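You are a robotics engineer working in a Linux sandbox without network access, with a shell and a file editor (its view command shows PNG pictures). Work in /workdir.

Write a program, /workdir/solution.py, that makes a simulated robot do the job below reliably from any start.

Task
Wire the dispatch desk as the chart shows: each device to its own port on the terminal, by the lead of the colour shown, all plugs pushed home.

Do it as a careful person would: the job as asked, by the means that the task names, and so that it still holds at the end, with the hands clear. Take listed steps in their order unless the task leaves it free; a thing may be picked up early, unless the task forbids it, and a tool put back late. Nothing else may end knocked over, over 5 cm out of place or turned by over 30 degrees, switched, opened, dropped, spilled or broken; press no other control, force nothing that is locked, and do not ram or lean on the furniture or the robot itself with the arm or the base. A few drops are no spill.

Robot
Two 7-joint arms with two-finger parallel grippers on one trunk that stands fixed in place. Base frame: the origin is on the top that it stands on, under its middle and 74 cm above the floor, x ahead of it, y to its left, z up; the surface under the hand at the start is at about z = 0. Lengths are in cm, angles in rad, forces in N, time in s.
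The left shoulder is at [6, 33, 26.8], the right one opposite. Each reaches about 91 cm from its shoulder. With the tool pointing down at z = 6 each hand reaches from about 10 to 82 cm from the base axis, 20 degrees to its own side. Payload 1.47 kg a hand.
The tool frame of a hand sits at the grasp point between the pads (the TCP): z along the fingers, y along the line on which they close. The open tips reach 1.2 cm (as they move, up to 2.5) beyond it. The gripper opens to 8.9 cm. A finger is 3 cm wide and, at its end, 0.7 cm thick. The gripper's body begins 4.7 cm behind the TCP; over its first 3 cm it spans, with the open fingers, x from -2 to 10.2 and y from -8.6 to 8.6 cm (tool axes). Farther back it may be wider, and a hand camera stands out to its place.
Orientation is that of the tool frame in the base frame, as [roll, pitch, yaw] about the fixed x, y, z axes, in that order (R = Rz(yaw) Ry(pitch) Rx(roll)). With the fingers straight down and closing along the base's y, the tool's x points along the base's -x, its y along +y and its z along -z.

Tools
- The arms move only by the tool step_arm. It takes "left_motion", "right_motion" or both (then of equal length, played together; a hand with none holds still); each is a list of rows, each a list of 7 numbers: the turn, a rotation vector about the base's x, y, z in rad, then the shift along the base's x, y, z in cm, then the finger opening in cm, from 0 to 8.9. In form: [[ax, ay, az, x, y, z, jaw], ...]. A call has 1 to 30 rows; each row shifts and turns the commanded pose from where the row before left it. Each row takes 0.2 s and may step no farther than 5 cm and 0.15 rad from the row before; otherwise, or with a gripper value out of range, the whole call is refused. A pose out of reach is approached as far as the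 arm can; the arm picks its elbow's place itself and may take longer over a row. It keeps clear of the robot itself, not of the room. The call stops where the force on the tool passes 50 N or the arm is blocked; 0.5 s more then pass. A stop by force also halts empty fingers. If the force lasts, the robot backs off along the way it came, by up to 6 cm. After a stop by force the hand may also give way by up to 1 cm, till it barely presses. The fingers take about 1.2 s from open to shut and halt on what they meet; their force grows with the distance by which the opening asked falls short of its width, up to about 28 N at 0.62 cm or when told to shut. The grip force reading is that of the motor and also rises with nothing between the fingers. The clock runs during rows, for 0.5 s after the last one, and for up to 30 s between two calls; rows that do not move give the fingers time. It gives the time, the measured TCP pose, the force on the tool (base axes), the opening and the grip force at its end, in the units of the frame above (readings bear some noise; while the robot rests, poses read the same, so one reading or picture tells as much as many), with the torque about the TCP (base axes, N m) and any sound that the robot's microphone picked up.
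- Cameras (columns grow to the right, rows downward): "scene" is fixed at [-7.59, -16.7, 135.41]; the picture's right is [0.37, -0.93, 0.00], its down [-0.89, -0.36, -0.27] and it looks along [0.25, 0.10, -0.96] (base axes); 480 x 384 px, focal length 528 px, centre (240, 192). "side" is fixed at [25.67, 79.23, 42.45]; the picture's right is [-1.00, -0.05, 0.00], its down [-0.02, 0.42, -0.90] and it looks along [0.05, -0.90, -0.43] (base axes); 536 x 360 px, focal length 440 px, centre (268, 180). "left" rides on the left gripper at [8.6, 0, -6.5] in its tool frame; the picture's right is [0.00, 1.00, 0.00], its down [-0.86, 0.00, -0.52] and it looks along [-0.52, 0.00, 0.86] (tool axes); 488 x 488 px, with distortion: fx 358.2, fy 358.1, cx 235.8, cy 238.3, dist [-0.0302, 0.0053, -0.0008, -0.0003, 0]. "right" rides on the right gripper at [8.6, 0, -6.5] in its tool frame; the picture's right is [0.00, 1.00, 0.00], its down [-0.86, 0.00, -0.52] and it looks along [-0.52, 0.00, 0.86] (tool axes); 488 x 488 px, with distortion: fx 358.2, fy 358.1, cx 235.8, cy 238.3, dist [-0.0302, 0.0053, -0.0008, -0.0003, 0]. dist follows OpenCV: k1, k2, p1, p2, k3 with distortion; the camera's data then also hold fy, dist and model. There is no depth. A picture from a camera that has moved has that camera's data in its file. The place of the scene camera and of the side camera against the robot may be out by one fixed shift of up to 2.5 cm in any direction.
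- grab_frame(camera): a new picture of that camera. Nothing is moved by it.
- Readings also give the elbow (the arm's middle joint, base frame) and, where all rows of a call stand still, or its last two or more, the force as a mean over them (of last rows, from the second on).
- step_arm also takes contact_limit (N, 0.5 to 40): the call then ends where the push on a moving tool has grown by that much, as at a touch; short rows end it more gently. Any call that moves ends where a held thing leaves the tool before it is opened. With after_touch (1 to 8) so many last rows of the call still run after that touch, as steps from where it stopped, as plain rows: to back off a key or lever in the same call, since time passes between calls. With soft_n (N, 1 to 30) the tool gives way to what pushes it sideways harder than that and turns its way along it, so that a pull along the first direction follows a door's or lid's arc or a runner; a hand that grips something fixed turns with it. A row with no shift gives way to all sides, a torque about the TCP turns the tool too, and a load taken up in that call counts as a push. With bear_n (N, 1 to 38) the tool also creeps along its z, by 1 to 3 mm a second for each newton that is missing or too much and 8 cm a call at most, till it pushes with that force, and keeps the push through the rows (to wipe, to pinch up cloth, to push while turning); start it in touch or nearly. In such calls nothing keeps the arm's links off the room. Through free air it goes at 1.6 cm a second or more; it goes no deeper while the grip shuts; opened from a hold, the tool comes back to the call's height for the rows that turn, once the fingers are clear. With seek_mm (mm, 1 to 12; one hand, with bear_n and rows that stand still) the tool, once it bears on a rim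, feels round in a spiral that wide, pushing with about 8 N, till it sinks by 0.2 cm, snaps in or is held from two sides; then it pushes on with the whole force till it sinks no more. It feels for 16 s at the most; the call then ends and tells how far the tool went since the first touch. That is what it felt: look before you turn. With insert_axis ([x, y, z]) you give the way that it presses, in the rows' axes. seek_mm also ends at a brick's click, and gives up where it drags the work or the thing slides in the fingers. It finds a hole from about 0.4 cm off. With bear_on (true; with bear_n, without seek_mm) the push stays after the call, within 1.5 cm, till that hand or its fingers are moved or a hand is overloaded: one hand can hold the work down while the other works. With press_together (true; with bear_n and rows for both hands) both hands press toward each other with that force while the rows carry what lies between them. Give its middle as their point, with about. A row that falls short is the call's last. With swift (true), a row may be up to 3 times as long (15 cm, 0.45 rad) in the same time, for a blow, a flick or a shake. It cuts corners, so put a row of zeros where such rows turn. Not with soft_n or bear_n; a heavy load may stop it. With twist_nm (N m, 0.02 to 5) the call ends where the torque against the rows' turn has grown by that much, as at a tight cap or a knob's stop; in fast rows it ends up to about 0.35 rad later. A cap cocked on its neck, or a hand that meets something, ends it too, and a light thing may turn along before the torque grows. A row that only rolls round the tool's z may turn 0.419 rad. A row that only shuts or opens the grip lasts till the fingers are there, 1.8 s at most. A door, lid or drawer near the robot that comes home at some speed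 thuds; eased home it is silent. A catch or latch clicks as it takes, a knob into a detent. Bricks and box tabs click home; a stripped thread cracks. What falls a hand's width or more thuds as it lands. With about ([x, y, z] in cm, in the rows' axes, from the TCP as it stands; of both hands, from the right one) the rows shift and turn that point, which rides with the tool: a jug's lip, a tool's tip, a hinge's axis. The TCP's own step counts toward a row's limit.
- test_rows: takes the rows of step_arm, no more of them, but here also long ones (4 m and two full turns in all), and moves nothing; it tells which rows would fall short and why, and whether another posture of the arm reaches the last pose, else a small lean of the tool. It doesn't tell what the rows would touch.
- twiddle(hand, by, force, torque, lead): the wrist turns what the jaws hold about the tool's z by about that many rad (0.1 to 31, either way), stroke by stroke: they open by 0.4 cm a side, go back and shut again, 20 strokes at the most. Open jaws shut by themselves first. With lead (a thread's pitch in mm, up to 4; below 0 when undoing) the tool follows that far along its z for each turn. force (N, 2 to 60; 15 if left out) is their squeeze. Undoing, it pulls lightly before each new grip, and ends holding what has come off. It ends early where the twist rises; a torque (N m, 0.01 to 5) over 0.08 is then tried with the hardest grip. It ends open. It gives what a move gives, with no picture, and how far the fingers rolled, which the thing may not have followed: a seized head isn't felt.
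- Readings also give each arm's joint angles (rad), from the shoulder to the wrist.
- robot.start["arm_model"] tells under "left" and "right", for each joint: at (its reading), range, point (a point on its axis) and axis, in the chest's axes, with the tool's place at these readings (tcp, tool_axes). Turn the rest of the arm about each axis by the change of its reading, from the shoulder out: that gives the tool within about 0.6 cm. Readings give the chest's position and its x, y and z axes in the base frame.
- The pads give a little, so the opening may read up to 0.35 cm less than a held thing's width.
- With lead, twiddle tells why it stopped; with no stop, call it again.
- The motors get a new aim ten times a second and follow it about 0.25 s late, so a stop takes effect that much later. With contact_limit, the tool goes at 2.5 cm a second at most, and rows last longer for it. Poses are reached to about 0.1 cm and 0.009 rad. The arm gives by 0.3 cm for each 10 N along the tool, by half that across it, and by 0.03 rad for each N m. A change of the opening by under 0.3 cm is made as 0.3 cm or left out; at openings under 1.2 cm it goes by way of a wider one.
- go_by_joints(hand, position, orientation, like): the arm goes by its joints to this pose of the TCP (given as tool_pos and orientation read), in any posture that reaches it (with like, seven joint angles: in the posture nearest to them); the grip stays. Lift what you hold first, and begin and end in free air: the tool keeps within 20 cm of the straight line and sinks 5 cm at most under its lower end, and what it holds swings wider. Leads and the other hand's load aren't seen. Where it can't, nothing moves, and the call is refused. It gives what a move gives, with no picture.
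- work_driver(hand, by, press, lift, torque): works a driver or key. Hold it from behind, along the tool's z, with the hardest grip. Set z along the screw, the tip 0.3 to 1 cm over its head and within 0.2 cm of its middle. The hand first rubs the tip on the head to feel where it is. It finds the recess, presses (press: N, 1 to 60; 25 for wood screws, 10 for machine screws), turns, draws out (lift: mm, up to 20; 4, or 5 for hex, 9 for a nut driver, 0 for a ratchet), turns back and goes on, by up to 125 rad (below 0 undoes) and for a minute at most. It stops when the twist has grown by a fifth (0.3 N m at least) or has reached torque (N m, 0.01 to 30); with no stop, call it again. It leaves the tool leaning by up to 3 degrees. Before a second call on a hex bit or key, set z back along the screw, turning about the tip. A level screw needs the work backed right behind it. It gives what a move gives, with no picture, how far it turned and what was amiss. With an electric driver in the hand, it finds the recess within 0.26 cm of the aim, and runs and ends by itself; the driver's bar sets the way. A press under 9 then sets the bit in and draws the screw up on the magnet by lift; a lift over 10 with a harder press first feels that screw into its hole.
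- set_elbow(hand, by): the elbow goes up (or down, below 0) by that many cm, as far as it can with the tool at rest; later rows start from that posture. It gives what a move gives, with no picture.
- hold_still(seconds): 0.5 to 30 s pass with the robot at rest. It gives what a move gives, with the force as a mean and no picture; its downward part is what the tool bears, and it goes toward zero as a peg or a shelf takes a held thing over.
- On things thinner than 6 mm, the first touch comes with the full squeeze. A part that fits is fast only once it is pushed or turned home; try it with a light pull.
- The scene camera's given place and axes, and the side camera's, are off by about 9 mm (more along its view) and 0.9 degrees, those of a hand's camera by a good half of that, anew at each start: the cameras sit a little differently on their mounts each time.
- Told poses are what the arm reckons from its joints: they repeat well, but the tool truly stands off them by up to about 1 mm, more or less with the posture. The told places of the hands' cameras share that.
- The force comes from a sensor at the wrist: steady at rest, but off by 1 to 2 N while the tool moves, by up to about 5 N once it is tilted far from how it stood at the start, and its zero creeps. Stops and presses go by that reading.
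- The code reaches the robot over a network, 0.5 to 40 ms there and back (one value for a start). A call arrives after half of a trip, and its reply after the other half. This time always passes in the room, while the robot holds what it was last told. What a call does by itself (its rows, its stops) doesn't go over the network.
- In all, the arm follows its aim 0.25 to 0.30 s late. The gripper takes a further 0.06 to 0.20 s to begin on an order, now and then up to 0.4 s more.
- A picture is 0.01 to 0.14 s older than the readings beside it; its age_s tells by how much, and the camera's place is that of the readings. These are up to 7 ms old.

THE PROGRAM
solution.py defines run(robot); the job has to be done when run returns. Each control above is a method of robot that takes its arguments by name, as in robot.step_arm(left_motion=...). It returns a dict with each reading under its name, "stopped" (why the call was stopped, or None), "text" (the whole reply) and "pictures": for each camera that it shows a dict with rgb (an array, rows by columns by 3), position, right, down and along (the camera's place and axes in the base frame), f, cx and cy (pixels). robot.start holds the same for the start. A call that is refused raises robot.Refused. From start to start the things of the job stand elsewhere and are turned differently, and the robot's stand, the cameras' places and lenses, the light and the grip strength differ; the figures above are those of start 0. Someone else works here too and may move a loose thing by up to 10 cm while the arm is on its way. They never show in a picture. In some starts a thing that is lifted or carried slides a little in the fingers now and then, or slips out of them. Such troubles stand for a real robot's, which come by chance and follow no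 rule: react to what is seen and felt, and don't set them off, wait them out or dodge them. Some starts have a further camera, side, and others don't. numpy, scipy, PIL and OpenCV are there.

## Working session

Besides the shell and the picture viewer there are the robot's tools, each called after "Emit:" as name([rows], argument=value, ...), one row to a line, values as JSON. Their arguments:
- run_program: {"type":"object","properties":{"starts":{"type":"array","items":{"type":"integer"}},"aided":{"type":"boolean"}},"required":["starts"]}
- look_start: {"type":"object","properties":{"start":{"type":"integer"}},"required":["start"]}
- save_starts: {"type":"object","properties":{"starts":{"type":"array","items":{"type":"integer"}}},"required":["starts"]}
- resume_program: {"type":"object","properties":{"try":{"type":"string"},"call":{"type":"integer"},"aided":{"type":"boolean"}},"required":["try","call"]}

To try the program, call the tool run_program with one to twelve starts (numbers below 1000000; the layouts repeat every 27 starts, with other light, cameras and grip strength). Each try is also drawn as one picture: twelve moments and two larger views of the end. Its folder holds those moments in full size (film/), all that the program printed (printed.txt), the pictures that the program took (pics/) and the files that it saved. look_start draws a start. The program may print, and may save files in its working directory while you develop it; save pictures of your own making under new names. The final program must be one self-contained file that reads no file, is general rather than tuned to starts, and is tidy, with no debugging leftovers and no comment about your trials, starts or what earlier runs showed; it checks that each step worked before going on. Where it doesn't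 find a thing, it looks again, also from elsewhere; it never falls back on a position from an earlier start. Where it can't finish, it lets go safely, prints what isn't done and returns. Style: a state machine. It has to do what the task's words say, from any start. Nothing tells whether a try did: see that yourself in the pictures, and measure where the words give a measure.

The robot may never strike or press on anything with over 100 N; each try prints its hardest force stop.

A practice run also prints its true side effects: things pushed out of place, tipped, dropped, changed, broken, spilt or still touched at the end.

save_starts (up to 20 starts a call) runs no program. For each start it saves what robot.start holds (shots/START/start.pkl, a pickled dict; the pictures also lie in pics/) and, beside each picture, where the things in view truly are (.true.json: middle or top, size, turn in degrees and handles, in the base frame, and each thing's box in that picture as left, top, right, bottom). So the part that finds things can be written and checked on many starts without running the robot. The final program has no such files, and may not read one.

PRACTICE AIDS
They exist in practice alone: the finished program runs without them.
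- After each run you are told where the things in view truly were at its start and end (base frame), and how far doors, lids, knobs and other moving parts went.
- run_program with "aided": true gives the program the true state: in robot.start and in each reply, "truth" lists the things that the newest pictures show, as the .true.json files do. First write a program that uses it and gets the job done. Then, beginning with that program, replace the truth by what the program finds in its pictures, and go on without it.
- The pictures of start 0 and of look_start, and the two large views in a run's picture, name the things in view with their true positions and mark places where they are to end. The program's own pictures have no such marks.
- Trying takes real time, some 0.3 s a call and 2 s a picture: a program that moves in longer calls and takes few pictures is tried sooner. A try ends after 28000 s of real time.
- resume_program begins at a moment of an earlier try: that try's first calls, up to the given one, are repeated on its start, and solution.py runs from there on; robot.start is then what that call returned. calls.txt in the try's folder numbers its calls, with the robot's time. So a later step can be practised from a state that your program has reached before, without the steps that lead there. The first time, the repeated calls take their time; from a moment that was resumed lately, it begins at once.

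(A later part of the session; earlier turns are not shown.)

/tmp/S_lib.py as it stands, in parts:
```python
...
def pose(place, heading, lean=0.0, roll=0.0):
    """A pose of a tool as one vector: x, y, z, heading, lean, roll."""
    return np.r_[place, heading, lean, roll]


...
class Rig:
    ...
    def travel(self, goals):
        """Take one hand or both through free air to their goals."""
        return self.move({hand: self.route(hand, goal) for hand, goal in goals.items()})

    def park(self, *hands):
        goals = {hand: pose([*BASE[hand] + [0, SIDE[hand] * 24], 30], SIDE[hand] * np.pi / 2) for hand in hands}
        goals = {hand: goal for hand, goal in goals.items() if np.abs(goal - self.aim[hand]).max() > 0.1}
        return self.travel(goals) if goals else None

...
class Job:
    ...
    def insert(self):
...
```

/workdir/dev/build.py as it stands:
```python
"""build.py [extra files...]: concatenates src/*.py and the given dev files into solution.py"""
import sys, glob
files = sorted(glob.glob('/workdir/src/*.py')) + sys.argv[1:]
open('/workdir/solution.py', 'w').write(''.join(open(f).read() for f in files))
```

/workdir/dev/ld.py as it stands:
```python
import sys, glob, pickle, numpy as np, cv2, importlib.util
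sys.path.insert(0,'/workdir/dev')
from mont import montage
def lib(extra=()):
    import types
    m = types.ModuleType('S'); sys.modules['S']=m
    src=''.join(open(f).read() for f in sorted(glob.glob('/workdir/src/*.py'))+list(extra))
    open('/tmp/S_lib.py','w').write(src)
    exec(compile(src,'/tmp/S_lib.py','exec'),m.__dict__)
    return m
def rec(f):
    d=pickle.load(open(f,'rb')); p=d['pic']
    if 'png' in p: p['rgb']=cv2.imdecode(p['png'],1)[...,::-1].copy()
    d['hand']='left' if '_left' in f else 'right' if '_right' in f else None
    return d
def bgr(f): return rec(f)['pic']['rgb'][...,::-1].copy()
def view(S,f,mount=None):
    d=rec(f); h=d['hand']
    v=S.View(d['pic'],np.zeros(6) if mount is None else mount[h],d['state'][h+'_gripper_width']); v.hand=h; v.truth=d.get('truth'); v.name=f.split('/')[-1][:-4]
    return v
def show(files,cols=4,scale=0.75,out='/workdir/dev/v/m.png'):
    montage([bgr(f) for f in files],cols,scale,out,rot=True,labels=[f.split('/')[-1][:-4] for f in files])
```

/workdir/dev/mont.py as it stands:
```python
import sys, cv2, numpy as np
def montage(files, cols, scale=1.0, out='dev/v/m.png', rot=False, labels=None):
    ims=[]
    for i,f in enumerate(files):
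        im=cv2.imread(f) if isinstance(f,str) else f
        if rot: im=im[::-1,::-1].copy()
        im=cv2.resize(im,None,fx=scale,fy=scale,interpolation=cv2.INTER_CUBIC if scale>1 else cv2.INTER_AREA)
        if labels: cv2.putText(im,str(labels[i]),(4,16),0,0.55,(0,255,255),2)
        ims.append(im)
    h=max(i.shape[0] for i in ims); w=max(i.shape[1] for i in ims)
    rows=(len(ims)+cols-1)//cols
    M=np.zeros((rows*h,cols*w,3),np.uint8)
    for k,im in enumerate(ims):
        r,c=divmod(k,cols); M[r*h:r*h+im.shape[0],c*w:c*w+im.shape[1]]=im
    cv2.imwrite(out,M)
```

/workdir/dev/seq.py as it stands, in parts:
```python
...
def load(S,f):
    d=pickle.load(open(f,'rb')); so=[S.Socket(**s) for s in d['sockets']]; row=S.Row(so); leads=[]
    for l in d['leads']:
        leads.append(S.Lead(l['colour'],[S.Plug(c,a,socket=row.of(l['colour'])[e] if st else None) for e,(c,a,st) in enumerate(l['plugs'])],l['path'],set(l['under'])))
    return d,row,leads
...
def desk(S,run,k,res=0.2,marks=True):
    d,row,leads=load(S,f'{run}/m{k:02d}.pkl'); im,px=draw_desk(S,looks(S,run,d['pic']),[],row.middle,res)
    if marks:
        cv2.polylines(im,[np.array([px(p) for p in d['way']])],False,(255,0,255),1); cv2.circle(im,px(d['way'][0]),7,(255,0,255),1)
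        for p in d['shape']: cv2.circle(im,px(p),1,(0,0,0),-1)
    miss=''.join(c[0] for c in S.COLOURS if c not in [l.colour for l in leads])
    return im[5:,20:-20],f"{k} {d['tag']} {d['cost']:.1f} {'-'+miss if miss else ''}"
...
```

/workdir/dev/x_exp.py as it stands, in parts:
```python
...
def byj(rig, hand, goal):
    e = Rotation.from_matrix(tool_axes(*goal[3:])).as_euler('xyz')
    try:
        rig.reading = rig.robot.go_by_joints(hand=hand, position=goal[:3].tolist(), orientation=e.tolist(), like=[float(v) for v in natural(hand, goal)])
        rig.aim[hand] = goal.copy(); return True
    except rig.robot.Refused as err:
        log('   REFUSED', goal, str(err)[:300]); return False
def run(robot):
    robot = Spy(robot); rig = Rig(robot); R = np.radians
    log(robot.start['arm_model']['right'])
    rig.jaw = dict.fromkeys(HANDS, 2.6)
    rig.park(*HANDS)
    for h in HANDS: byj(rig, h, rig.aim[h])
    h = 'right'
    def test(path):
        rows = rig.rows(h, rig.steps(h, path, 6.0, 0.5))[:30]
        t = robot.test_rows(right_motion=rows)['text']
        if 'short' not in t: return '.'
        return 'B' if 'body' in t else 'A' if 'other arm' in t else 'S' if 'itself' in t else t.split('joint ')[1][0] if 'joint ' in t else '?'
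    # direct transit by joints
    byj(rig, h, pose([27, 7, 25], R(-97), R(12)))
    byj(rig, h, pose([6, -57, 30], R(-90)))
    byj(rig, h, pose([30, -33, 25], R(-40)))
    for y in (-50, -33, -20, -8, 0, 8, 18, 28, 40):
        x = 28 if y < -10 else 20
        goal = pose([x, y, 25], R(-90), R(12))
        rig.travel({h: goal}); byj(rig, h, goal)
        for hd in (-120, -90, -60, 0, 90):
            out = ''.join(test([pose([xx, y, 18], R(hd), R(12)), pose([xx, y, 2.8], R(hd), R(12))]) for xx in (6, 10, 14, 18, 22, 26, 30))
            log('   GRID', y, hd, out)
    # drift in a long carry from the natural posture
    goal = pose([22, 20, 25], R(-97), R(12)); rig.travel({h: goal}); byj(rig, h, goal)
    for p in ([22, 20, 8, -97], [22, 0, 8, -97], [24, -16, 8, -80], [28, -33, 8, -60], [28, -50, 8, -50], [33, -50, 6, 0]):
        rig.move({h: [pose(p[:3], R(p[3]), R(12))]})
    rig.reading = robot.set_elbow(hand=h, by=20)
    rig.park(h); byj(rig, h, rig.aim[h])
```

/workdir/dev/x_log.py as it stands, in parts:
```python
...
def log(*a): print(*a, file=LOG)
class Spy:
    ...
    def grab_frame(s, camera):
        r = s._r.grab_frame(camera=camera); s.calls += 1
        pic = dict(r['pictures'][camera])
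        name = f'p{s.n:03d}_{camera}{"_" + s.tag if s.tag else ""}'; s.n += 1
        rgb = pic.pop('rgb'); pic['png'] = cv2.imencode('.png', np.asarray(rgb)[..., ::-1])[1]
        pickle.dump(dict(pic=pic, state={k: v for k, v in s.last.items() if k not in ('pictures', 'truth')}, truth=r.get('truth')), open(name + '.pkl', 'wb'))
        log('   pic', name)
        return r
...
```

Emit:
run_program(starts=[0], aided=true)

```text
start 0: the program ran to its end; ended at 64 s after 350 calls; force stops 0; side effects: none; picture: runs/012_start0/film.png
truly, at the start (base frame, cm): blue lead middle [33.5, -5.5, 0.5]; blue plug middle [35.4, 17.7, 0.8], turned -6.0 degrees; blue plug middle [30.3, -28.5, 0.8], turned 171.0 degrees; green lead middle [17.1, -25.1, 0.3]; green plug middle [14.7, -7.3, 0.8], turned 8.0 degrees; green plug middle [19.5, -42.9, 0.8], turned -172.0 degrees; red lead middle [34.5, 8.3, 0.3]; red plug middle [32.4, 26.0, 0.8], turned 6.0 degrees; red plug middle [36.4, -9.5, 0.8], turned -175.0 degrees; white lead middle [32.3, -16.5, 0.3]; white plug middle [31.5, 2.5, 0.8], turned -6.0 degrees; white plug middle [32.6, -35.4, 0.8], turned 170.0 degrees; yellow lead middle [21.5, 15.0, 0.3]; yellow plug middle [22.7, 34.6, 0.8], turned -4.0 degrees; yellow plug middle [20.2, -4.6, 0.8], turned 176.0 degrees; wiring chart middle [64.2, -3.5, 13.3], turned -92.0 degrees
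truly, at the end (base frame, cm): blue lead middle [33.5, -5.5, 0.5]; blue plug middle [35.4, 17.7, 0.8], turned -6.0 degrees; blue plug middle [30.3, -28.5, 0.8], turned 171.0 degrees; green lead middle [17.1, -25.1, 0.3]; green plug middle [14.7, -7.3, 0.8], turned 8.0 degrees; green plug middle [19.5, -42.9, 0.8], turned -172.0 degrees; red lead middle [34.5, 8.3, 0.3]; red plug middle [32.4, 26.0, 0.8], turned 6.0 degrees; red plug middle [36.4, -9.5, 0.8], turned -175.0 degrees; white lead middle [32.3, -16.5, 0.3]; white plug middle [31.5, 2.5, 0.8], turned -6.0 degrees; white plug middle [32.6, -35.4, 0.8], turned 170.0 degrees; yellow lead middle [21.5, 15.0, 0.3]; yellow plug middle [22.7, 34.6, 0.8], turned -4.0 degrees; yellow plug middle [20.2, -4.6, 0.8], turned 176.0 degrees
```

```bash
cd /workdir; f=runs/012_start0/log.txt; grep -v GRID $f | tail -n +2 | sed 's/F\[[^]]*\] w[0-9.]* //; s/{.hand.*}//' | cut -c1-190; grep GRID $f | awk '{a[$2]=a[$2]"  "$3":"$4} END{for(k in a) print k, a[k]}' | sort -n
```

```text
   #1 [5.4] l [5.99, 56.96, 30.03] h89.9 l-0.0 r-0.0 q[-0.5, -1.2, -0.6, 2.5, -0.6, 1.7, -2.4]   (8s)
   #1 [5.4] r [5.95, -56.96, 29.93] h-90.0 l-0.1 r0.1 q[-0.0, -1.5, -0.7, 2.4, -0.7, 2.0, -2.1]   (8s)
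   #2 [6.6] go_by_jointsl [6.03, 56.99, 30.01] h89.8 l-0.1 r0.1 q[-0.8, -1.0, -0.4, 2.5, -0.4, 1.6, -2.7]   (2s)
   #3 [8.2] go_by_jointsr [6.06, -57.01, 30.01] h-89.8 l0.1 r-0.1 q[-0.8, -1.0, -0.4, 2.5, -0.4, 1.6, -2.7]   (3s)
   #4 [11.8] go_by_jointsr [26.97, 7.01, 24.99] h-97.0 l11.9 r0.1 q[1.1, 0.1, 0.1, 1.8, -0.1, 1.4, -0.3]   (5s)
   #5 [15.2] go_by_jointsr [5.93, -56.99, 30.0] h-89.8 l-0.0 r0.1 q[-0.8, -1.0, -0.5, 2.5, -0.4, 1.6, -2.7]   (5s)
   #6 [17.0] go_by_jointsr [30.02, -32.95, 24.97] h-39.9 l0.1 r-0.3 q[0.1, -0.9, -0.1, 2.7, -0.1, 1.3, -2.4]   (3s)
   #7 [20.0] r [27.98, -50.05, 25.03] h-89.9 l11.8 r0.0 q[-0.4, -0.8, -0.1, 2.7, -0.3, 1.2, -1.9]   (4s)
   #8 [20.9] go_by_jointsr [28.0, -50.03, 25.04] h-89.9 l11.9 r0.0 q[-0.5, -0.8, -0.0, 2.7, -0.2, 1.2, -2.0]   (1s)
   #44 [23.4] r [28.01, -32.95, 24.91] h-89.9 l11.9 r0.1 q[-0.2, -1.0, 0.3, 2.7, 0.1, 1.4, -1.6]   (3s)
   #45 [24.7] go_by_jointsr [27.99, -32.99, 25.03] h-89.9 l11.8 r0.0 q[0.2, -0.9, -0.0, 2.7, -0.2, 1.4, -1.3]   (3s)
   #81 [27.1] r [27.99, -19.95, 25.01] h-89.9 l12.0 r-0.0 q[0.4, -0.7, 0.3, 2.5, -0.0, 1.4, -1.0]   (3s)
   #82 [28.2] go_by_jointsr [28.0, -19.99, 25.0] h-89.9 l12.0 r-0.0 q[0.7, -0.7, -0.0, 2.5, -0.2, 1.4, -0.8]   (1s)
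   #118 [30.6] r [19.96, -7.96, 25.0] h-89.9 l12.0 r-0.0 q[0.8, -0.5, 0.3, 2.4, 0.0, 1.4, -0.5]   (3s)
   #119 [31.4] go_by_jointsr [19.99, -8.0, 25.0] h-90.0 l12.0 r-0.0 q[0.9, -0.5, 0.2, 2.4, -0.0, 1.4, -0.5]   (1s)
   #155 [33.4] r [19.97, 0.06, 25.02] h-89.9 l12.0 r-0.0 q[0.9, -0.2, 0.3, 2.2, -0.0, 1.4, -0.4]   (2s)
   #156 [34.2] go_by_jointsr [19.96, 0.0, 25.0] h-89.9 l12.0 r-0.0 q[1.0, -0.2, 0.2, 2.2, -0.0, 1.4, -0.4]   (1s)
   #192 [36.1] r [19.94, 7.97, 25.0] h-89.9 l12.1 r-0.0 q[1.0, 0.0, 0.2, 1.9, -0.1, 1.4, -0.3]   (2s)
   #193 [37.1] go_by_jointsr [20.02, 8.02, 24.99] h-90.0 l12.0 r-0.0 q[1.0, 0.0, 0.2, 1.9, -0.1, 1.4, -0.3]   (1s)
   #229 [39.2] r [19.97, 18.01, 24.99] h-89.9 l12.0 r-0.0 q[1.1, 0.4, 0.3, 1.5, -0.1, 1.5, -0.2]   (2s)
   #230 [40.2] go_by_jointsr [19.97, 18.01, 25.0] h-89.9 l12.0 r-0.0 q[1.2, 0.4, 0.1, 1.5, -0.1, 1.5, -0.2]   (2s)
   #266 [41.8] r [20.0, 18.53, 24.98] h-89.9 l12.0 r-0.0 q[1.2, 0.4, 0.1, 1.4, -0.1, 1.5, -0.2]   (1s)
        ['right hand out of reach, approached as far as the arm can: row 2 (row 2: the arm would meet the other arm; short by 2.8 cm and 0.0 rad)']
   REFUSED [20.   28.   25.   -1.57  0.21  0.  ] it found no way there; nothing moved
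   #302 [43.4] r [20.0, 18.52, 24.98] h-90.0 l12.0 r-0.0 q[1.2, 0.4, 0.1, 1.4, -0.1, 1.5, -0.2]   (2s)
        ['right hand out of reach, approached as far as the arm can: row 2 (row 2: the arm would meet the other arm; short by 4.3 cm and 0.0 rad)']
   REFUSED [20.   40.   25.   -1.57  0.21  0.  ] it found no way there; nothing moved
   #338 [45.1] r [22.05, 20.03, 25.0] h-96.9 l12.0 r-0.1 q[1.3, 0.5, 0.0, 1.3, -0.0, 1.6, -0.1]   (2s)
   #339 [45.9] go_by_jointsr [22.03, 20.02, 25.02] h-96.9 l11.9 r0.0 q[1.3, 0.5, 0.0, 1.3, -0.0, 1.6, -0.1]   (1s)
   #340 [47.3] r [22.02, 20.06, 8.05] h-96.9 l12.0 r0.0 q[1.2, 0.6, 0.1, 1.6, -0.1, 1.1, -0.1]   (2s)
   #341 [48.9] r [21.99, -0.06, 8.02] h-96.9 l11.7 r0.0 q[1.1, 0.0, 0.0, 2.4, -0.1, 0.9, -0.2]   (3s)
   #342 [51.0] r [23.99, -15.99, 7.97] h-80.0 l12.2 r0.2 q[1.0, -0.4, -0.1, 2.9, -0.3, 0.8, -0.6]   (2s)
   #343 [52.4] r [27.98, -32.93, 7.97] h-60.1 l11.7 r0.1 q[0.5, -0.8, -0.5, 3.1, -0.8, 0.9, -1.4]   (3s)
   #344 [53.8] r [27.99, -50.02, 8.01] h-49.8 l12.1 r0.2 q[0.2, -0.8, -1.1, 3.0, -1.2, 0.8, -2.1]   (2s)
   #345 [55.7] r [32.96, -49.91, 6.0] h0.0 l11.7 r-0.0 q[0.6, -0.8, -1.4, 2.8, -1.2, 0.7, -3.0]   (3s)
   #346 [56.7] set_elbowr [33.0, -49.94, 5.97] h-0.1 l11.8 r0.0 q[0.5, -0.6, -1.4, 2.8, -1.1, 0.5, -3.1]   (2s)
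        ['right hand out of reach, approached as far as the arm can: row 1']
   #347 [62.3] r [6.0, -56.95, 30.02] h-89.8 l0.3 r-0.1 q[-0.3, -1.3, -0.6, 2.4, -0.6, 1.8, -2.3]   (9s)
   #348 [63.7] go_by_jointsr [6.01, -57.06, 30.0] h-89.8 l0.2 r-0.2 q[-0.8, -1.0, -0.4, 2.5, -0.4, 1.6, -2.7]   (3s)
-50   -120:222....  -90:BB24...  -60:BBB2...  0:22222..  90:2222222
-33   -120:BBB2...  -90:BBBB2..  -60:BBBB2..  0:BBBBB2.  90:BBBBB22
-20   -120:B......  -90:.......  -60:.......  0:BB224..  90:BBBB222
-8   -120:.......  -90:.......  -60:B......  0:.......  90:.......
0   -120:B......  -90:B......  -60:B......  0:BBB....  90:B......
8   -120:.......  -90:AA.....  -60:AA.....  0:AA.....  90:A......
18   -120:AAAA...  -90:AAAA...  -60:AAAAA..  0:AAAAAAA  90:AAAAAAA
28   -120:AAAAAA?  -90:AAAAAA.  -60:AAAAA..  0:AAAAAAA  90:AAAAAAA
40   -120:AAAAAAA  -90:AAAAAAA  -60:AAAAAAA  0:AAAAAAA  90:AAAAAAA
```

```bash
cd /workdir; python3 - <<'EOF'
import json,glob
for s in range(27):
    for c in ('side',):
        try: print(s,[round(v) for v in json.load(open(f'shots/{s}/pics/000_{c}.json'))['position']],end='; ')
        except Exception as e: pass
print()
print([[round(v) for v in json.load(open(f'shots/{s}/pics/000_scene.json'))['position']] for s in range(27)])
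import numpy as np
P={}
for s in range(27):
    T=[t for f in glob.glob(f'shots/{s}/pics/*.true.json') for t in json.load(open(f))]
    y0=[t for t in T if t['name']=='wiring chart'][0]['centre'][1]
    u={(t['name'],tuple(t['centre'])) for t in T if 'plug' in t['name']}
    out=[]
    for c,sg in (('red',1),('yellow',1),('green',-1),('blue',-1)):
        p=sorted([x[1] for x in u if x[0].startswith(c)],key=lambda p:sg*p[1])
        if p: out.append(f'{c[0]}({p[0][0]:.0f},{p[0][1]:.0f})')
    print(s,round(y0),*out,end=' | ' if s%2==0 else '\n')
EOF
python3 - <<'EOF'
s=open('/workdir/dev/x_exp.py').read()
a=s.index("    # direct transit")
s=s[:a]+'''    for park in (pose([6, 75, 30], R(100)), pose([25, 56, 45], R(70)), pose([-4, 72, 30], R(120))):
        rig.travel({h: pose([30, -10, 25], R(-90))})
        rig.travel({'left': park}); byj(rig, 'left', park)
        for y in (8, 18, 28, 38):
            goal = pose([28, min(y, 20), 25], R(-90), R(12))
            rig.travel({h: goal}); byj(rig, h, goal)
            for hd in (-90, 0, 90):
                out = ''.join(test([pose([xx, y, 18], R(hd), R(12)), pose([xx, y, 2.8], R(hd), R(12))]) for xx in (10, 14, 18, 22, 26, 30))
                log('   GRID', f'{park[0]:.0f}/{y}', hd, out)
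        robot.grab_frame('scene')
'''
open('/workdir/dev/x_exp.py','w').write(s)
EOF
python3 dev/build.py dev/x_log.py dev/x_exp.py
```

```text
0 [26, 79, 42]; 1 [21, -98, 39]; 2 [-1, 81, 51]; 3 [1, -84, 38]; 4 [21, 96, 51]; 5 [-3, 82, 52]; 6 [9, 90, 51]; 7 [22, 75, 32]; 8 [3, 86, 42]; 9 [11, 105, 58]; 10 [-1, -87, 37]; 11 [5, -96, 39]; 12 [2, -81, 55]; 13 [31, -122, 58]; 14 [26, 79, 51]; 15 [24, -87, 50]; 16 [4, 89, 37]; 17 [-6, -90, 54]; 18 [0, -82, 46]; 19 [30, -91, 38]; 20 [-19, -97, 41]; 21 [14, -84, 49]; 22 [19, 111, 54]; 23 [-1, 87, 47]; 24 [27, 85, 49]; 25 [20, -84, 53]; 26 [35, -109, 50]; 
[[-8, -17, 135], [0, -28, 108], [13, 2, 110], [-1, -6, 108], [-3, 19, 109], [9, -7, 112], [-7, 2, 107], [-15, 13, 136], [14, -84, 52], [7, 9, 113], [17, 89, 37], [-9, 2, 110], [-7, 5, 105], [8, -2, 112], [-8, 0, 75], [1, -24, 105], [16, -75, 68], [-2, -1, 106], [-2, -4, 108], [-16, -45, 90], [13, 7, 106], [5, -25, 106], [-2, 1, 108], [16, -92, 41], [6, -17, 104], [-8, -1, 76], [16, 66, 50]]Traceback (most recent call last):
  File "<stdin>", line 12, in <module>
TypeError: string indices must be integers, not 'str'
```

Emit:
run_program(starts=[0], aided=true)

```text
start 0: the program ran to its end; ended at 63 s after 255 calls; force stops 0; side effects: none; picture: runs/013_start0/film.png
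truly, at the start (base frame, cm): blue lead middle [33.5, -5.5, 0.5]; blue plug middle [35.4, 17.7, 0.8], turned -6.0 degrees; blue plug middle [30.3, -28.5, 0.8], turned 171.0 degrees; green lead middle [17.1, -25.1, 0.3]; green plug middle [14.7, -7.3, 0.8], turned 8.0 degrees; green plug middle [19.5, -42.9, 0.8], turned -172.0 degrees; red lead middle [34.5, 8.3, 0.3]; red plug middle [32.4, 26.0, 0.8], turned 6.0 degrees; red plug middle [36.4, -9.5, 0.8], turned -175.0 degrees; white lead middle [32.3, -16.5, 0.3]; white plug middle [31.5, 2.5, 0.8], turned -6.0 degrees; white plug middle [32.6, -35.4, 0.8], turned 170.0 degrees; yellow lead middle [21.5, 15.0, 0.3]; yellow plug middle [22.7, 34.6, 0.8], turned -4.0 degrees; yellow plug middle [20.2, -4.6, 0.8], turned 176.0 degrees; wiring chart middle [64.2, -3.5, 13.3], turned -92.0 degrees
truly, at the end (base frame, cm): blue lead middle [33.5, -5.5, 0.5]; blue plug middle [35.4, 17.7, 0.8], turned -6.0 degrees; blue plug middle [30.3, -28.5, 0.8], turned 171.0 degrees; green lead middle [17.1, -25.1, 0.3]; green plug middle [14.7, -7.3, 0.8], turned 8.0 degrees; green plug middle [19.5, -42.9, 0.8], turned -172.0 degrees; red lead middle [34.5, 8.3, 0.3]; red plug middle [32.4, 26.0, 0.8], turned 6.0 degrees; red plug middle [36.4, -9.5, 0.8], turned -175.0 degrees; white lead middle [32.3, -16.5, 0.3]; white plug middle [31.5, 2.5, 0.8], turned -6.0 degrees; white plug middle [32.6, -35.4, 0.8], turned 170.0 degrees; yellow lead middle [21.5, 15.0, 0.3]; yellow plug middle [22.7, 34.6, 0.8], turned -4.0 degrees; yellow plug middle [20.2, -4.6, 0.8], turned 176.0 degrees; ticket roll middle [62.0, 34.0, 4.0], turned -90.0 degrees
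```

```bash
cd /workdir; f=runs/013_start0/log.txt; grep -E "jointsl|REFUSED|reach" $f | sed 's/F\[[^]]*\] w[0-9.]* //; s/{.hand.*}//' | cut -c1-190; grep GRID $f | awk '{a[$2]=a[$2]"  "$3":"$4} END{for(k in a) print k, a[k]}' | sort -n; python3 -c "
import sys; sys.path.insert(0,'dev')
from ld import *
montage([bgr(f) for f in sorted(glob.glob('runs/013_start0/p0*scene.pkl'))],3,1.0,'dev/v/m.png')"
```

```text
   #2 [6.6] go_by_jointsl [6.03, 57.0, 29.98] h90.0 l-0.1 r0.2 q[-0.8, -1.0, -0.4, 2.5, -0.4, 1.6, -2.7]   (3s)
   #6 [16.1] go_by_jointsl [6.01, 74.97, 30.0] h99.9 l0.2 r-0.0 q[-1.5, -0.2, -0.1, 2.1, -0.0, 1.3, -3.0]   (3s)
   #90 [35.4] go_by_jointsl [25.01, 56.01, 45.01] h69.8 l0.1 r0.1 q[-0.2, -0.6, -0.4, 1.9, -0.2, 1.8, -2.5]   (4s)
   #174 [53.1] go_by_jointsl [-4.02, 72.03, 29.95] h120.2 l0.1 r-0.0 q[-1.7, -0.3, -0.1, 2.1, -0.0, 1.3, -2.8]   (4s)
-4/18   -90:AAA...  0:A.....  90:......
-4/28   -90:AAAA..  0:AAAAAA  90:AAAAA.
-4/38   -90:AAA???  0:AAAAAA  90:AAAAAA
-4/8   -90:......  0:......  90:......
6/18   -90:AAA...  0:AAAA..  90:AAA...
6/28   -90:AAAA..  0:AAAAAA  90:AAAAAA
6/38   -90:AAAA??  0:AAAAA?  90:AAAAAA
6/8   -90:......  0:......  90:......
25/18   -90:AA....  0:AAAA..  90:AAA...
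25/28   -90:AAA...  0:AAAA..  90:AAAA..
25/38   -90:A?????  0:AAAA??  90:AAAA.7
25/8   -90:A.....  0:......  90:......
```

View /workdir/dev/v/m.png

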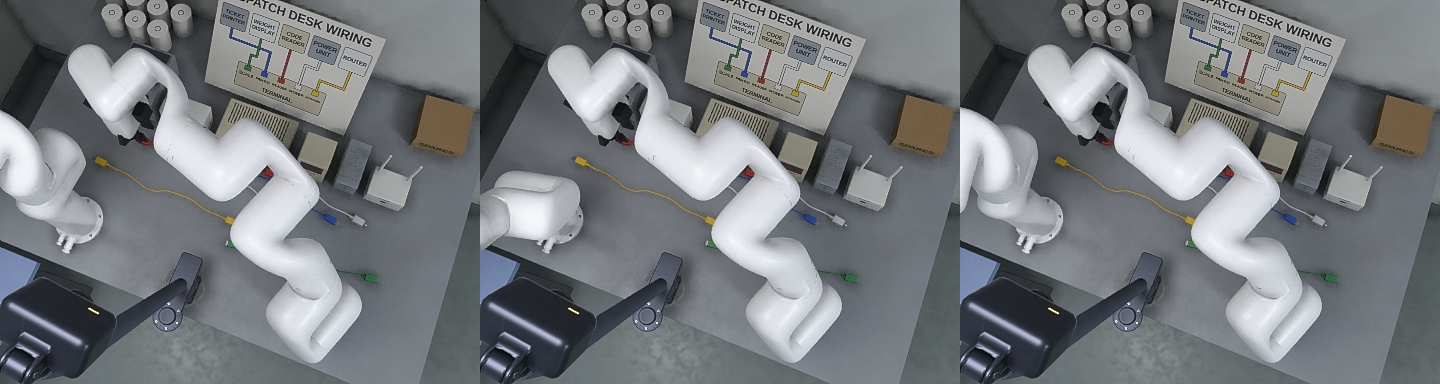

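```bash
cd /workdir; python3 - <<'EOF'
import sys; sys.path.insert(0,'dev')
from seq import *
S=lib(); run='/workdir/runs/011_start9'
ims,labs=map(list,zip(*[desk(S,run,k,0.25) for k in (1,2,3,4,5,6,7,8,9,10,11,12,18,21,22,23,26,30)]))
montage([i.copy() for i in ims],3,1.0,'dev/v/m.png',labels=labs)
a=cv2.imread('dev/v/m.png'); b=np.hstack([cv2.resize(cv2.imread(f),(a.shape[1]//3,250)) for f in ('shots/8/pics/000_side.png','shots/8/pics/000_scene.png','shots/26/pics/000_side.png')])
cv2.imwrite('dev/v/m.png',np.vstack([a[:,:b.shape[1]],b]))
EOF
f=runs/011_start9/log.txt; n=$(grep -n "MOVE 21 " $f | cut -d: -f1); grep -n "gIL" $f | cut -c1-100;  n=$(grep -n " gIL " $f | cut -d: -f1); sed -n "$n,$((n+40))p" $f | grep -v "pic p" | grep -v "^        \['stopped" | sed 's/F\[[^]]*\] //; s/q\[.*\] {/{/' | cut -c1-150 | tail -26
```

```text
1345:   MOVE 21 gIL cost 1.04 way [[24.0, -30.0, -77.0], [30.0, -20.0, -77.0], [30.0, 9.0, -46.0], [
   #1064 [1033.3] l [29.49, 8.57, 7.88] h-47.8 l12.1 r0.2 w1.73 {'contact_limit': 6}  (22s)
   #1065 [1040.3] l [32.26, 23.0, 7.86] h-6.6 l12.0 r0.1 w1.73 {'contact_limit': 6}  (30s)
   #1066 [1041.6] l [32.67, 25.0, 7.88] h-0.6 l12.0 r-0.0 w1.73 {'contact_limit': 6}  (6s)
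== aim
   #1067 [1043.0] l [32.71, 25.09, 6.81] h-0.6 l12.0 r-0.0 w1.73 {'contact_limit': 6}  (5s)
        ["left hand out of reach, approached as far as the arm can: row 4 (row 4: the arm would meet the robot's body; short by 0.5 cm and 0.0 rad)"]
   fit green q0.78 [33.37 25.13  5.03] d [-0.22 -0.02  0.2 ] [-0.07  3.6  -0.26]
== insert
   #1069 [1043.8] l [32.72, 25.09, 6.83] h-0.6 l12.0 r-0.0 w1.73 {'contact_limit': 6}  (2s)
        ["left hand out of reach, approached as far as the arm can: row 1 (row 1: the arm would meet the robot's body; short by 0.5 cm and 0.017 rad)"
   #1070 [1062.7] l [35.72, 24.86, 7.15] h-0.3 l11.0 r0.5 w1.67 {'bear_n': 25, 'seek_mm': 5, 'insert_axis': [1, 0, 0]}  (72s)
        ['the left tool went since the first touch: [0.02, -0.28, 0.52]']
   #1071 [1064.0] l [34.1, 24.65, 7.37] h-0.7 l11.9 r0.2 w1.67 q[-0.3, -0.5, 0.9, 3.0, 0.7, 0.4, 3.0]   (4s)
== aim
   #1072 [1065.5] l [33.73, 24.8, 6.58] h-0.5 l13.6 r-0.1 w1.67 {'contact_limit': 6}  (4s)
        ["left hand out of reach, approached as far as the arm can: row 3 (row 3: the arm would meet the robot's body; short by 0.4 cm and 0.017 rad)"
   fit green q0.90 [34.53 24.82  4.74] d [ 0.09  0.   -0.06] [ 0.04 -1.02  0.59]
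== insert
   #1074 [1066.3] l [33.76, 24.78, 6.61] h-0.5 l13.7 r-0.1 w1.67 {'contact_limit': 6}  (2s)
        ["left hand out of reach, approached as far as the arm can: row 1 (row 1: the arm would meet the robot's body; short by 0.4 cm and 0.0 rad)"]
   #1075 [1084.6] l [35.68, 24.65, 6.95] h-0.2 l12.8 r0.1 w1.67 {'bear_n': 25, 'seek_mm': 7, 'insert_axis': [1, 0, 0]}  (60s)
        ['the left tool went since the first touch: [0.01, -0.21, 0.57]']
   #1076 [1086.0] l [34.13, 24.47, 7.22] h-0.2 l13.5 r-0.1 w1.67 q[-0.2, -0.5, 0.8, 3.0, 0.7, 0.4, 3.1]   (5s)
== aim
   #1077 [1086.7] l [33.99, 24.5, 7.12] h-0.3 l14.0 r0.1 w1.67 {'contact_limit': 6}  (2s)
        ["left hand out of reach, approached as far as the arm can: row 1 (row 1: the arm would meet the robot's body; short by 0.4 cm and 0.0 rad)"]
```

View /workdir/dev/v/m.png

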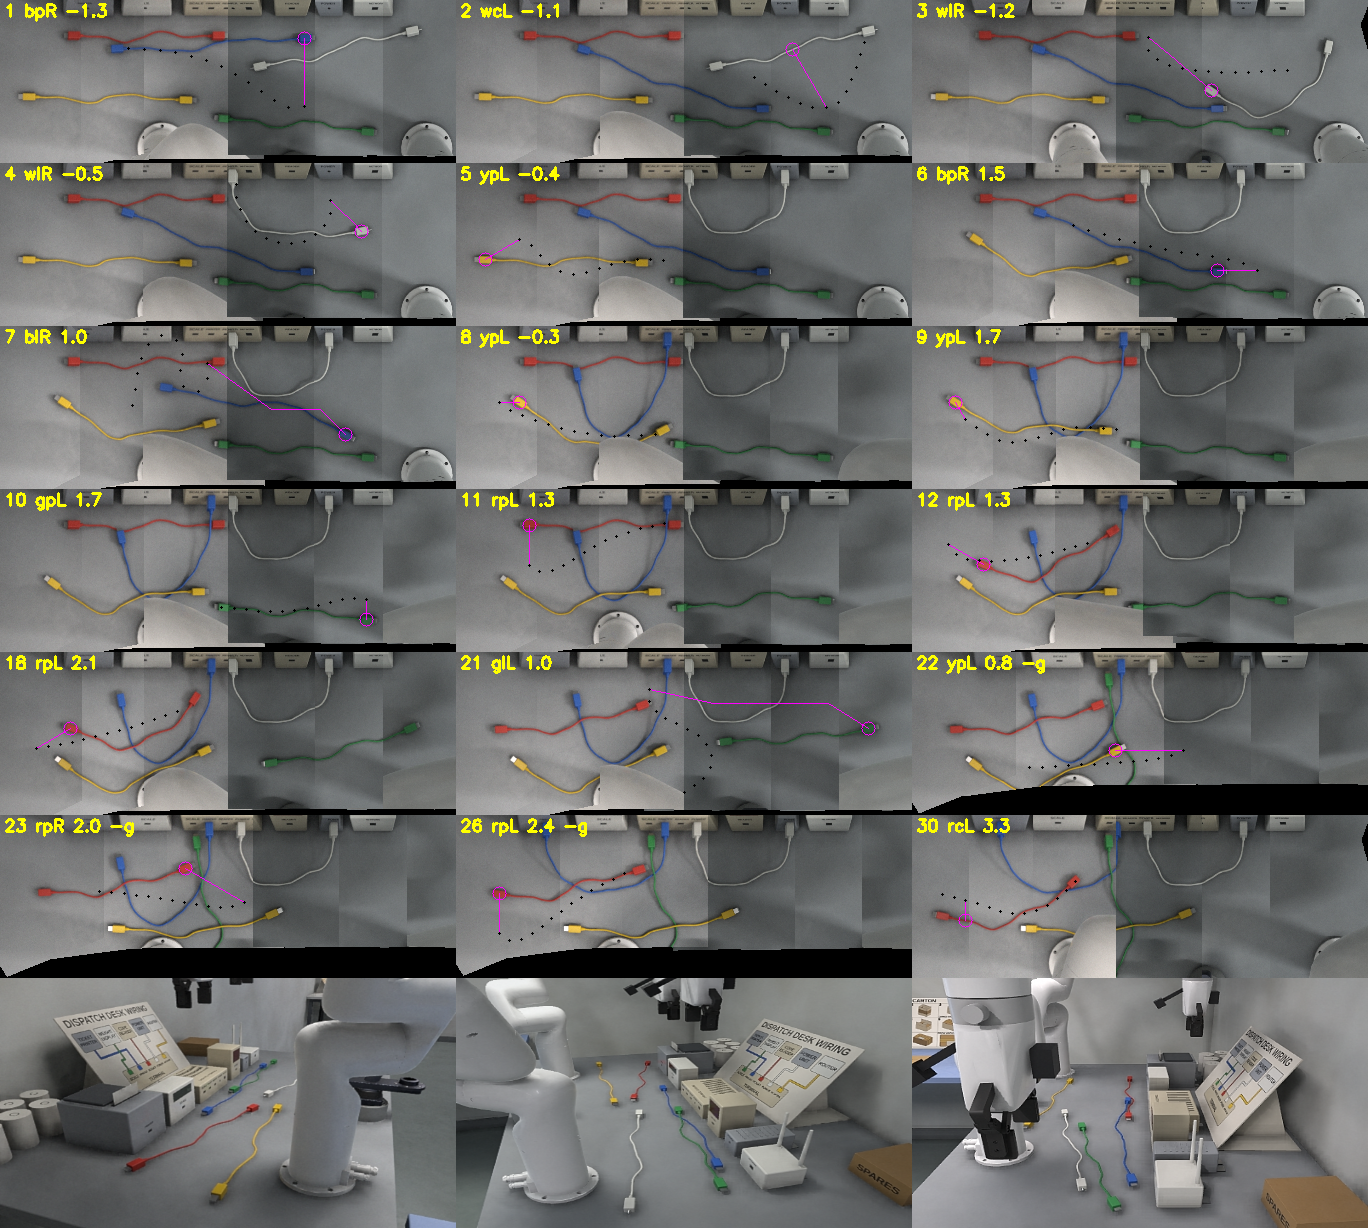

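```bash
cd /workdir; python3 - <<'EOF'
import re,collections
for s in (9,11,3,10):
    seen=collections.Counter(); k=1
    for l in open(f'runs/011_start{s}/log.txt'):
        if 'MOVE' in l: k+=1
        if k>12: break
        if 'refused' in l:
            m=re.match(r'\s+refused (\w+) (\[\[.*\]\]) (.*)',l); P=eval(m.group(2))
            if P[-1][3]==0 and P[-1][4]==12:
                why=re.search(r'row ([\d, ]+) \(row \d+: ([^;(]*).*short by ([\d.]+) cm and ([\d.]+)',m.group(3))
                key=(m.group(1),tuple(P[1][:2]),P[-1][1])
                if not seen[key]: print(s,k,m.group(1)[0],P[1][:4],'via',P[4][:2],P[5][:2],'->',P[-1][:2],why.groups() if why else m.group(3)[:80])
                seen[key]+=1
EOF
```

```text
9 1 l [31, 43, 3, 93] via [25, 51] [32, 52] -> [36, 52] ('3, 4, 5, 6, 7, 8, 9, 10', 'joint 2, 7 at its end ', '0.7', '0.035')
9 2 l [26, 7, 3, 103] via [17, 13] [32, 14] -> [36, 14] ('4, 5, 6, 7, 8, 9, 10, 11, 12, 13', 'joint 2, 7 at its end ', '11.8', '0.262')
9 2 r [26, 7, 3, 103] via [17, 21] [32, 14] -> [36, 14] ('12, 13, 14, 15', 'joint 1 at its end ', '7.4', '0.576')
9 3 l [20, -2, 3, 57] via [28, 9] [32, 14] -> [36, 14] ('5, 6, 7, 8, 9, 10, 11, 12, 13', "the arm would meet the robot's body", '17.5', '0.157')
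9 4 l [26, -16, 3, -81] via [30, -11] [32, -9] -> [36, -9] ('13, 14', "the arm would meet the robot's body", '3.5', '0.506')
9 6 l [30, 41, 3, 72] via [29, 59] [32, 52] -> [36, 52] ('5, 6, 7, 8, 9, 10, 11', 'joint 2, 7 at its end ', '8.5', '0.0')
9 6 r [16, -2, 3, -90] via [29, 23] [32, 22] -> [36, 22] ('12, 13', 'the arm would meet the other arm', '4.3', '0.157')
9 6 l [13, 17, 3, 86] via [29, 26] [32, 37] -> [36, 37] ('5, 6, 7, 8, 9, 10, 11, 12, 13, 14', 'joint 2, 7 at its end ', '9.9', '0.035')
9 6 l [16, -2, 3, -90] via [29, 23] [32, 22] -> [36, 22] ('12, 13', "the arm would meet the robot's body", '10.2', '0.384')
9 6 l [23, 57, 3, 57] via [29, 10] [32, 11] -> [36, 11] ('7, 8, 9, 10', "the arm would meet the robot's body", '4.8', '0.0')
9 7 l [27, 31, 3, 81] via [29, 41] [32, 52] -> [36, 52] ('5, 6, 7, 8, 9, 10, 11, 12', 'joint 2, 7 at its end ', '6.5', '0.052')
9 9 l [30, 43, 3, 12] via [31, 49] [32, 52] -> [36, 52] ('6', "the arm would meet the robot's body", '6.6', '0.0')
9 9 l [23, 62, 3, 57] via [29, 18] [32, 11] -> [36, 11] ('8, 9, 10', "the arm would meet the robot's body", '33.4', '0.401')
9 9 r [13, 17, 3, 85] via [21, 26] [32, 37] -> [36, 37] ('7, 8, 9, 12, 13, 14', 'the arm would meet the other arm', '10.8', '0.227')
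9 10 l [29, 43, 3, 12] via [31, 49] [32, 52] -> [36, 52] ('5', "the arm would meet the robot's body", '0.8', '0.0')
9 10 l [19, 59, 3, 53] via [29, 10] [32, 11] -> [36, 11] ('7, 8, 9', "the arm would meet the robot's body", '39.2', '0.384')
9 11 l [13, 16, 3, 94] via [29, 26] [32, 37] -> [36, 37] ('4, 5, 6, 7, 8, 9, 10, 11, 12, 13, 14', 'joint 2, 7 at its end ', '1.0', '0.0')
9 11 r [13, 16, 3, 94] via [26, 30] [32, 37] -> [36, 37] ('7, 8, 9, 10, 11, 12, 13, 14', 'the arm would meet the other arm', '7.9', '0.175')
9 12 l [23, 55, 3, 68] via [29, 17] [32, 18] -> [36, 18] ('5, 6, 7, 8, 9, 10', "the arm would meet the robot's body", '6.9', '0.0')
9 12 r [31, 24, 3, -56] via [25, -14] [32, 1] -> [36, 1] ('7, 8, 9, 10, 11, 12', 'the arm would meet the other arm', '12.9', '0.052')
9 12 l [31, 24, 3, -56] via [25, -14] [32, 1] -> [36, 1] ('7, 10, 11, 12', "the arm would meet the robot's body", '4.4', '0.0')
11 10 r [16, 2, 3, 92] via [17, 20] [32, 31] -> [36, 31] ('2, 3, 4, 5, 6, 7, 8, 9', 'joint 1, 3, 7 at its end ', '11.0', '0.593')
11 10 l [13, -18, 3, -86] via [25, -18] [32, -29] -> [36, -29] ('14, 15', 'the arm would meet the other arm', '1.1', '0.07')
11 11 r [16, 3, 3, 95] via [17, 20] [32, 31] -> [36, 31] ('2, 3, 4, 5, 6, 7, 8, 9', 'joint 1, 3, 7 at its end ', '11.0', '0.593')
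3 3 l [18, -26, 3, -74] via [28, -28] [32, -29] -> [36, -29] ('5, 6, 7, 8, 9, 10, 11, 12', 'joint 1 at its end ', '13.2', '0.175')
3 4 l [20, -28, 3, -113] via [28, -28] [32, -29] -> [36, -29] ('5, 6, 7, 8, 9, 10, 11, 12', 'joint 1, 7 at its end ', '18.0', '0.367')
3 4 l [25, 11, 3, -83] via [25, -34] [32, -19] -> [36, -19] ('9, 10, 11', 'joint 1 at its end ', '18.6', '0.314')
3 6 r [22, 36, 3, 79] via [21, 6] [32, -9] -> [36, -9] ('6, 7, 8, 9, 10, 11, 12', 'joint 1 at its end ', '1.8', '0.035')
3 6 r [15, 2, 3, 90] via [17, 24] [32, 17] -> [36, 17] ('12, 13, 14', 'joint 1 at its end ', '10.9', '0.454')
10 5 l [13, -3, 3, -95] via [13, -18] [32, -19] -> [36, -19] ('10, 11, 12', 'joint 1 at its end ', '6.7', '0.436')
10 9 r [23, 33, 3, 81] via [29, -20] [32, -9] -> [36, -9] ('5, 6, 7, 8, 9, 10, 11', 'joint 1 at its end ', '2.0', '0.035')
```

```bash
cd /workdir; cat > dev/lg.sh <<'EOF'
#!/bin/bash
# lg.sh run move lines [skip]
f=/workdir/runs/$1/log.txt; n=$(grep -n "MOVE $2 " $f | cut -d: -f1)
sed -n "$n,\$p" $f | grep -v "pic p" | grep -v "^        \[.stopped in row [0-9]* (.* hand): the force on the tool changed" | grep -v refused | sed "s/ q\[[^]]*\]//; s/{.contact_limit.*}/CL/; s/, 'insert_axis.*}/}/; s/stopped in row \([0-9]*\) ([a-z]* hand): /STOP\1 /; s/the force on the tool changed by.*/touch/; s/  ([0-9]*s)$//; s/ style.*//; s/^ *//" | head -$3 | tail -n +${4:-1} | cut -c1-${W:-140}
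EOF
chmod +x dev/lg.sh; dev/lg.sh 011_start3 10 10; dev/lg.sh 011_start11 12 60 6 | head -48; grep -h -A2 "== check" runs/011_start10/log.txt | grep -c . ;  grep -A4 "== check" runs/011_start10/log.txt | grep fit
```

```text
MOVE 10 yIL cost -0.31 way [[21.0, -9.0, 97.0], [30.0, -9.0, 97.0], [30.0, -9.0, 58.0], [34.0, -9.0, 0.0]]
== approach
#290 [555.0] l [22.22, -9.85, 10.09] h97.9 l13.9 r-1.1 F[0.1, -0.1, 0.0] w2.55 
fit yellow q0.64 [20.39 -8.52  0.53] d [0.18 0.1  0.01] [ 1.56 -0.03 -0.37]
== grip
#292 [558.4] l [22.11, -9.6, 4.4] h97.4 l13.9 r-1.0 F[-0.1, 0.1, 0.8] w2.55 CL STOP14 touch
== release
#293 [559.2] l [22.11, -9.61, 4.4] h97.4 l13.9 r-1.0 F[-0.1, 0.2, 0.4] w2.55 
#294 [560.0] l [22.11, -9.62, 4.4] h97.4 l13.9 r-1.0 F[0.0, 0.1, 0.4] w2.55 
#295 [561.7] l [22.16, -9.59, 11.43] h97.5 l13.8 r-1.0 F[-0.2, 0.3, -0.4] w2.55 
== grip
#423 [667.0] l [18.08, -9.35, 3.09] h-94.7 l11.9 r0.0 F[-1.3, 1.7, 1.6] w2.6 CL
#424 [668.1] l [18.1, -9.36, 3.12] h-94.7 l11.9 r0.1 F[-0.2, 1.9, 2.3] w1.76 
#425 [669.0] l [18.1, -9.36, 3.12] h-94.7 l11.9 r0.1 F[-0.1, 1.7, 2.3] w1.76 
== carry
#426 [675.6] l [24.67, -2.24, 8.04] h-49.8 l11.8 r0.1 F[-0.6, 1.4, -0.5] w1.72 CL
#427 [680.5] l [32.26, 4.93, 8.06] h0.3 l11.7 r-0.1 F[-0.2, 1.0, 0.2] w1.76 CL
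== aim
#428 [682.4] l [32.23, 5.02, 5.57] h0.3 l12.7 r-0.1 F[-0.3, 1.0, 0.5] w1.72 CL
fit green q0.75 [32.37  4.9   3.42] d [-0.89 -0.01 -0.08] [-0.31  1.03 -0.23]
== insert
#430 [684.6] l [35.87, 4.9, 5.63] h0.3 l13.7 r0.3 F[-0.5, 1.0, 0.0] w1.72 CL
#431 [692.7] l [37.22, 5.14, 5.95] h-0.7 l5.0 r1.0 F[-0.4, 0.7, 0.1] w1.72 {'bear_n': 25, 'seek_mm': 5} STOP5 it sank and bears again, or is
['the left tool went since the first touch: [0.86, 0.22, 0.43]', 'STOP5 it sank and bears again, or is held from two sides; the commanded po
#432 [694.4] l [37.36, 5.12, 5.91] h-1.2 l2.9 r1.8 F[-38.9, 8.7, 16.7] w1.72 {'bear_n': 38}
== release
#433 [695.8] l [37.35, 5.14, 5.9] h-1.0 l3.0 r1.6 F[-0.1, 0.8, 0.1] w2.4 
#434 [696.5] l [37.35, 5.13, 5.9] h-1.0 l3.0 r1.6 F[0.1, 0.8, 0.1] w2.4 
#435 [698.2] l [39.37, 5.16, 12.97] h-0.6 l4.9 r0.9 F[-0.3, 1.3, 0.1] w2.4 
== look
== check
#436 [699.4] r [22.14, -49.45, 28.73] h-53.8 l-8.1 r-1.2 F[0.6, 0.2, 0.1] w8.88 
['right hand out of reach, approached as far as the arm can: row 3 (row 3: joint 3, 7 at its end (1 is at the shoulder); short by 2.8 cm and
#437 [701.3] l [36.93, 5.02, 16.04] h0.5 l1.9 r-0.6 F[0.1, 1.0, -0.1] w6.52 
fit green q0.98 [36.96  5.06  3.41] d [-0.48  0.07 -0.02] [-0.19 -0.09 -0.72]
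== press
#439 [702.8] l [34.98, 5.03, 12.39] h0.5 l13.9 r-0.8 F[-0.5, 1.0, 0.3] w2.36 
#440 [706.1] l [34.98, 5.05, 5.44] h0.5 l13.9 r-0.8 F[0.1, 1.0, 0.5] w2.36 CL
#441 [707.2] l [34.96, 5.08, 5.41] h0.8 l13.8 r-0.7 F[-0.5, 3.5, 1.5] w1.72 
#442 [709.3] l [36.53, 5.15, 4.94] h-0.1 l12.0 r-0.1 F[-30.0, 7.9, 3.8] w1.72 {'bear_n': 38}
['heard: snap']
#443 [710.1] l [36.57, 5.16, 4.94] h-0.0 l12.1 r-0.2 F[-20.3, 6.1, 0.2] w1.68 
#444 [711.6] l [36.57, 5.16, 4.94] h0.0 l12.0 r-0.2 F[-0.4, 0.8, 0.4] w2.4 
#445 [713.3] l [37.81, 5.02, 12.41] h0.5 l14.1 r-1.0 F[-0.4, 1.2, 0.4] w2.4 
== check
#446 [714.5] r [20.53, -50.69, 28.9] h-58.8 l-7.2 r-1.3 F[0.9, 0.1, 0.3] w8.88 
['right hand out of reach, approached as far as the arm can: row 3 (row 3: joint 3, 7 at its end (1 is at the shoulder); short by 2.5 cm and
#447 [716.6] l [36.7, 4.87, 16.5] h0.8 l2.1 r-0.4 F[-0.1, 0.7, -0.2] w6.48 
fit green q0.97 [37.34  5.    3.41] d [-0.11  0.01 -0.02] [-0.17  1.06  0.13]
== look
#449 [720.1] l [26.76, 9.16, 27.5] h1.0 l-17.9 r-0.3 F[-0.2, 1.0, -0.4] w8.88 
#449 [720.1] r [24.89, -16.66, 27.01] h0.3 l-20.0 r0.1 F[0.6, 0.1, 0.0] w8.88 
#452 [721.3] l [26.69, 21.9, 27.46] h1.1 l-17.8 r-0.6 F[-0.1, 1.2, -0.7] w8.88 
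#452 [721.3] r [24.93, -26.33, 27.04] h-0.5 l-20.1 r-0.1 F[0.2, 0.2, 0.1] w8.88 
['right hand out of reach, approached as far as the arm can: row 3 (row 3: joint 1, 7 at its end (1 is at the shoulder); short by 3.2 cm and
#455 [722.1] l [26.27, 26.13, 27.41] h2.5 l-18.3 r-0.4 F[0.2, 1.1, -0.2] w8.88 
#455 [722.1] r [24.95, -28.17, 27.05] h-2.1 l-20.1 r-0.7 F[0.2, 0.4, -0.4] w8.88 
['right hand out of reach, approached as far as the arm can: row 1 (row 1: joint 1, 7 at its end (1 is at the shoulder); short by 2.2 cm and
39
   fit blue q1.00 [37.49 31.54  3.43] d [-0.05 -0.11  0.  ] [0.4  1.   1.38]
   fit green q1.00 [37.48 17.19  3.43] d [-0.06  0.1  -0.  ] [ 0.34  1.39 -3.53]
   fit green q1.00 [37.58  5.3   3.42] d [0.04 0.05 0.04] [0.94 0.16 1.04]
   fit blue q1.00 [37.51  1.77  3.42] d [-0.03  0.13  0.04] [ 2.22  0.63 -1.36]
   fit red q1.00 [37.4  -1.99  3.48] d [-0.14 -0.03  0.08] [ 0.24  2.54 -0.33]
   fit white q0.93 [37.41 -5.64  3.44] d [-0.14 -0.08  0.13] [ 0.71  0.86 -0.24]
   fit yellow q1.00 [37.44 -9.24  3.41] d [-0.1  -0.04  0.12] [0.09 1.71 0.81]
   fit red q1.00 [ 37.43 -18.97   3.35] d [-0.11  0.05  0.04] [-1.31  1.28 -1.66]
   fit white q0.98 [ 37.41 -28.97   3.44] d [-0.13  0.05  0.14] [-0.01  1.92 -0.11]
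   fit yellow q1.00 [ 37.47 -39.41   3.36] d [-0.08  0.07  0.04] [-1.21  1.64 -1.72]
```

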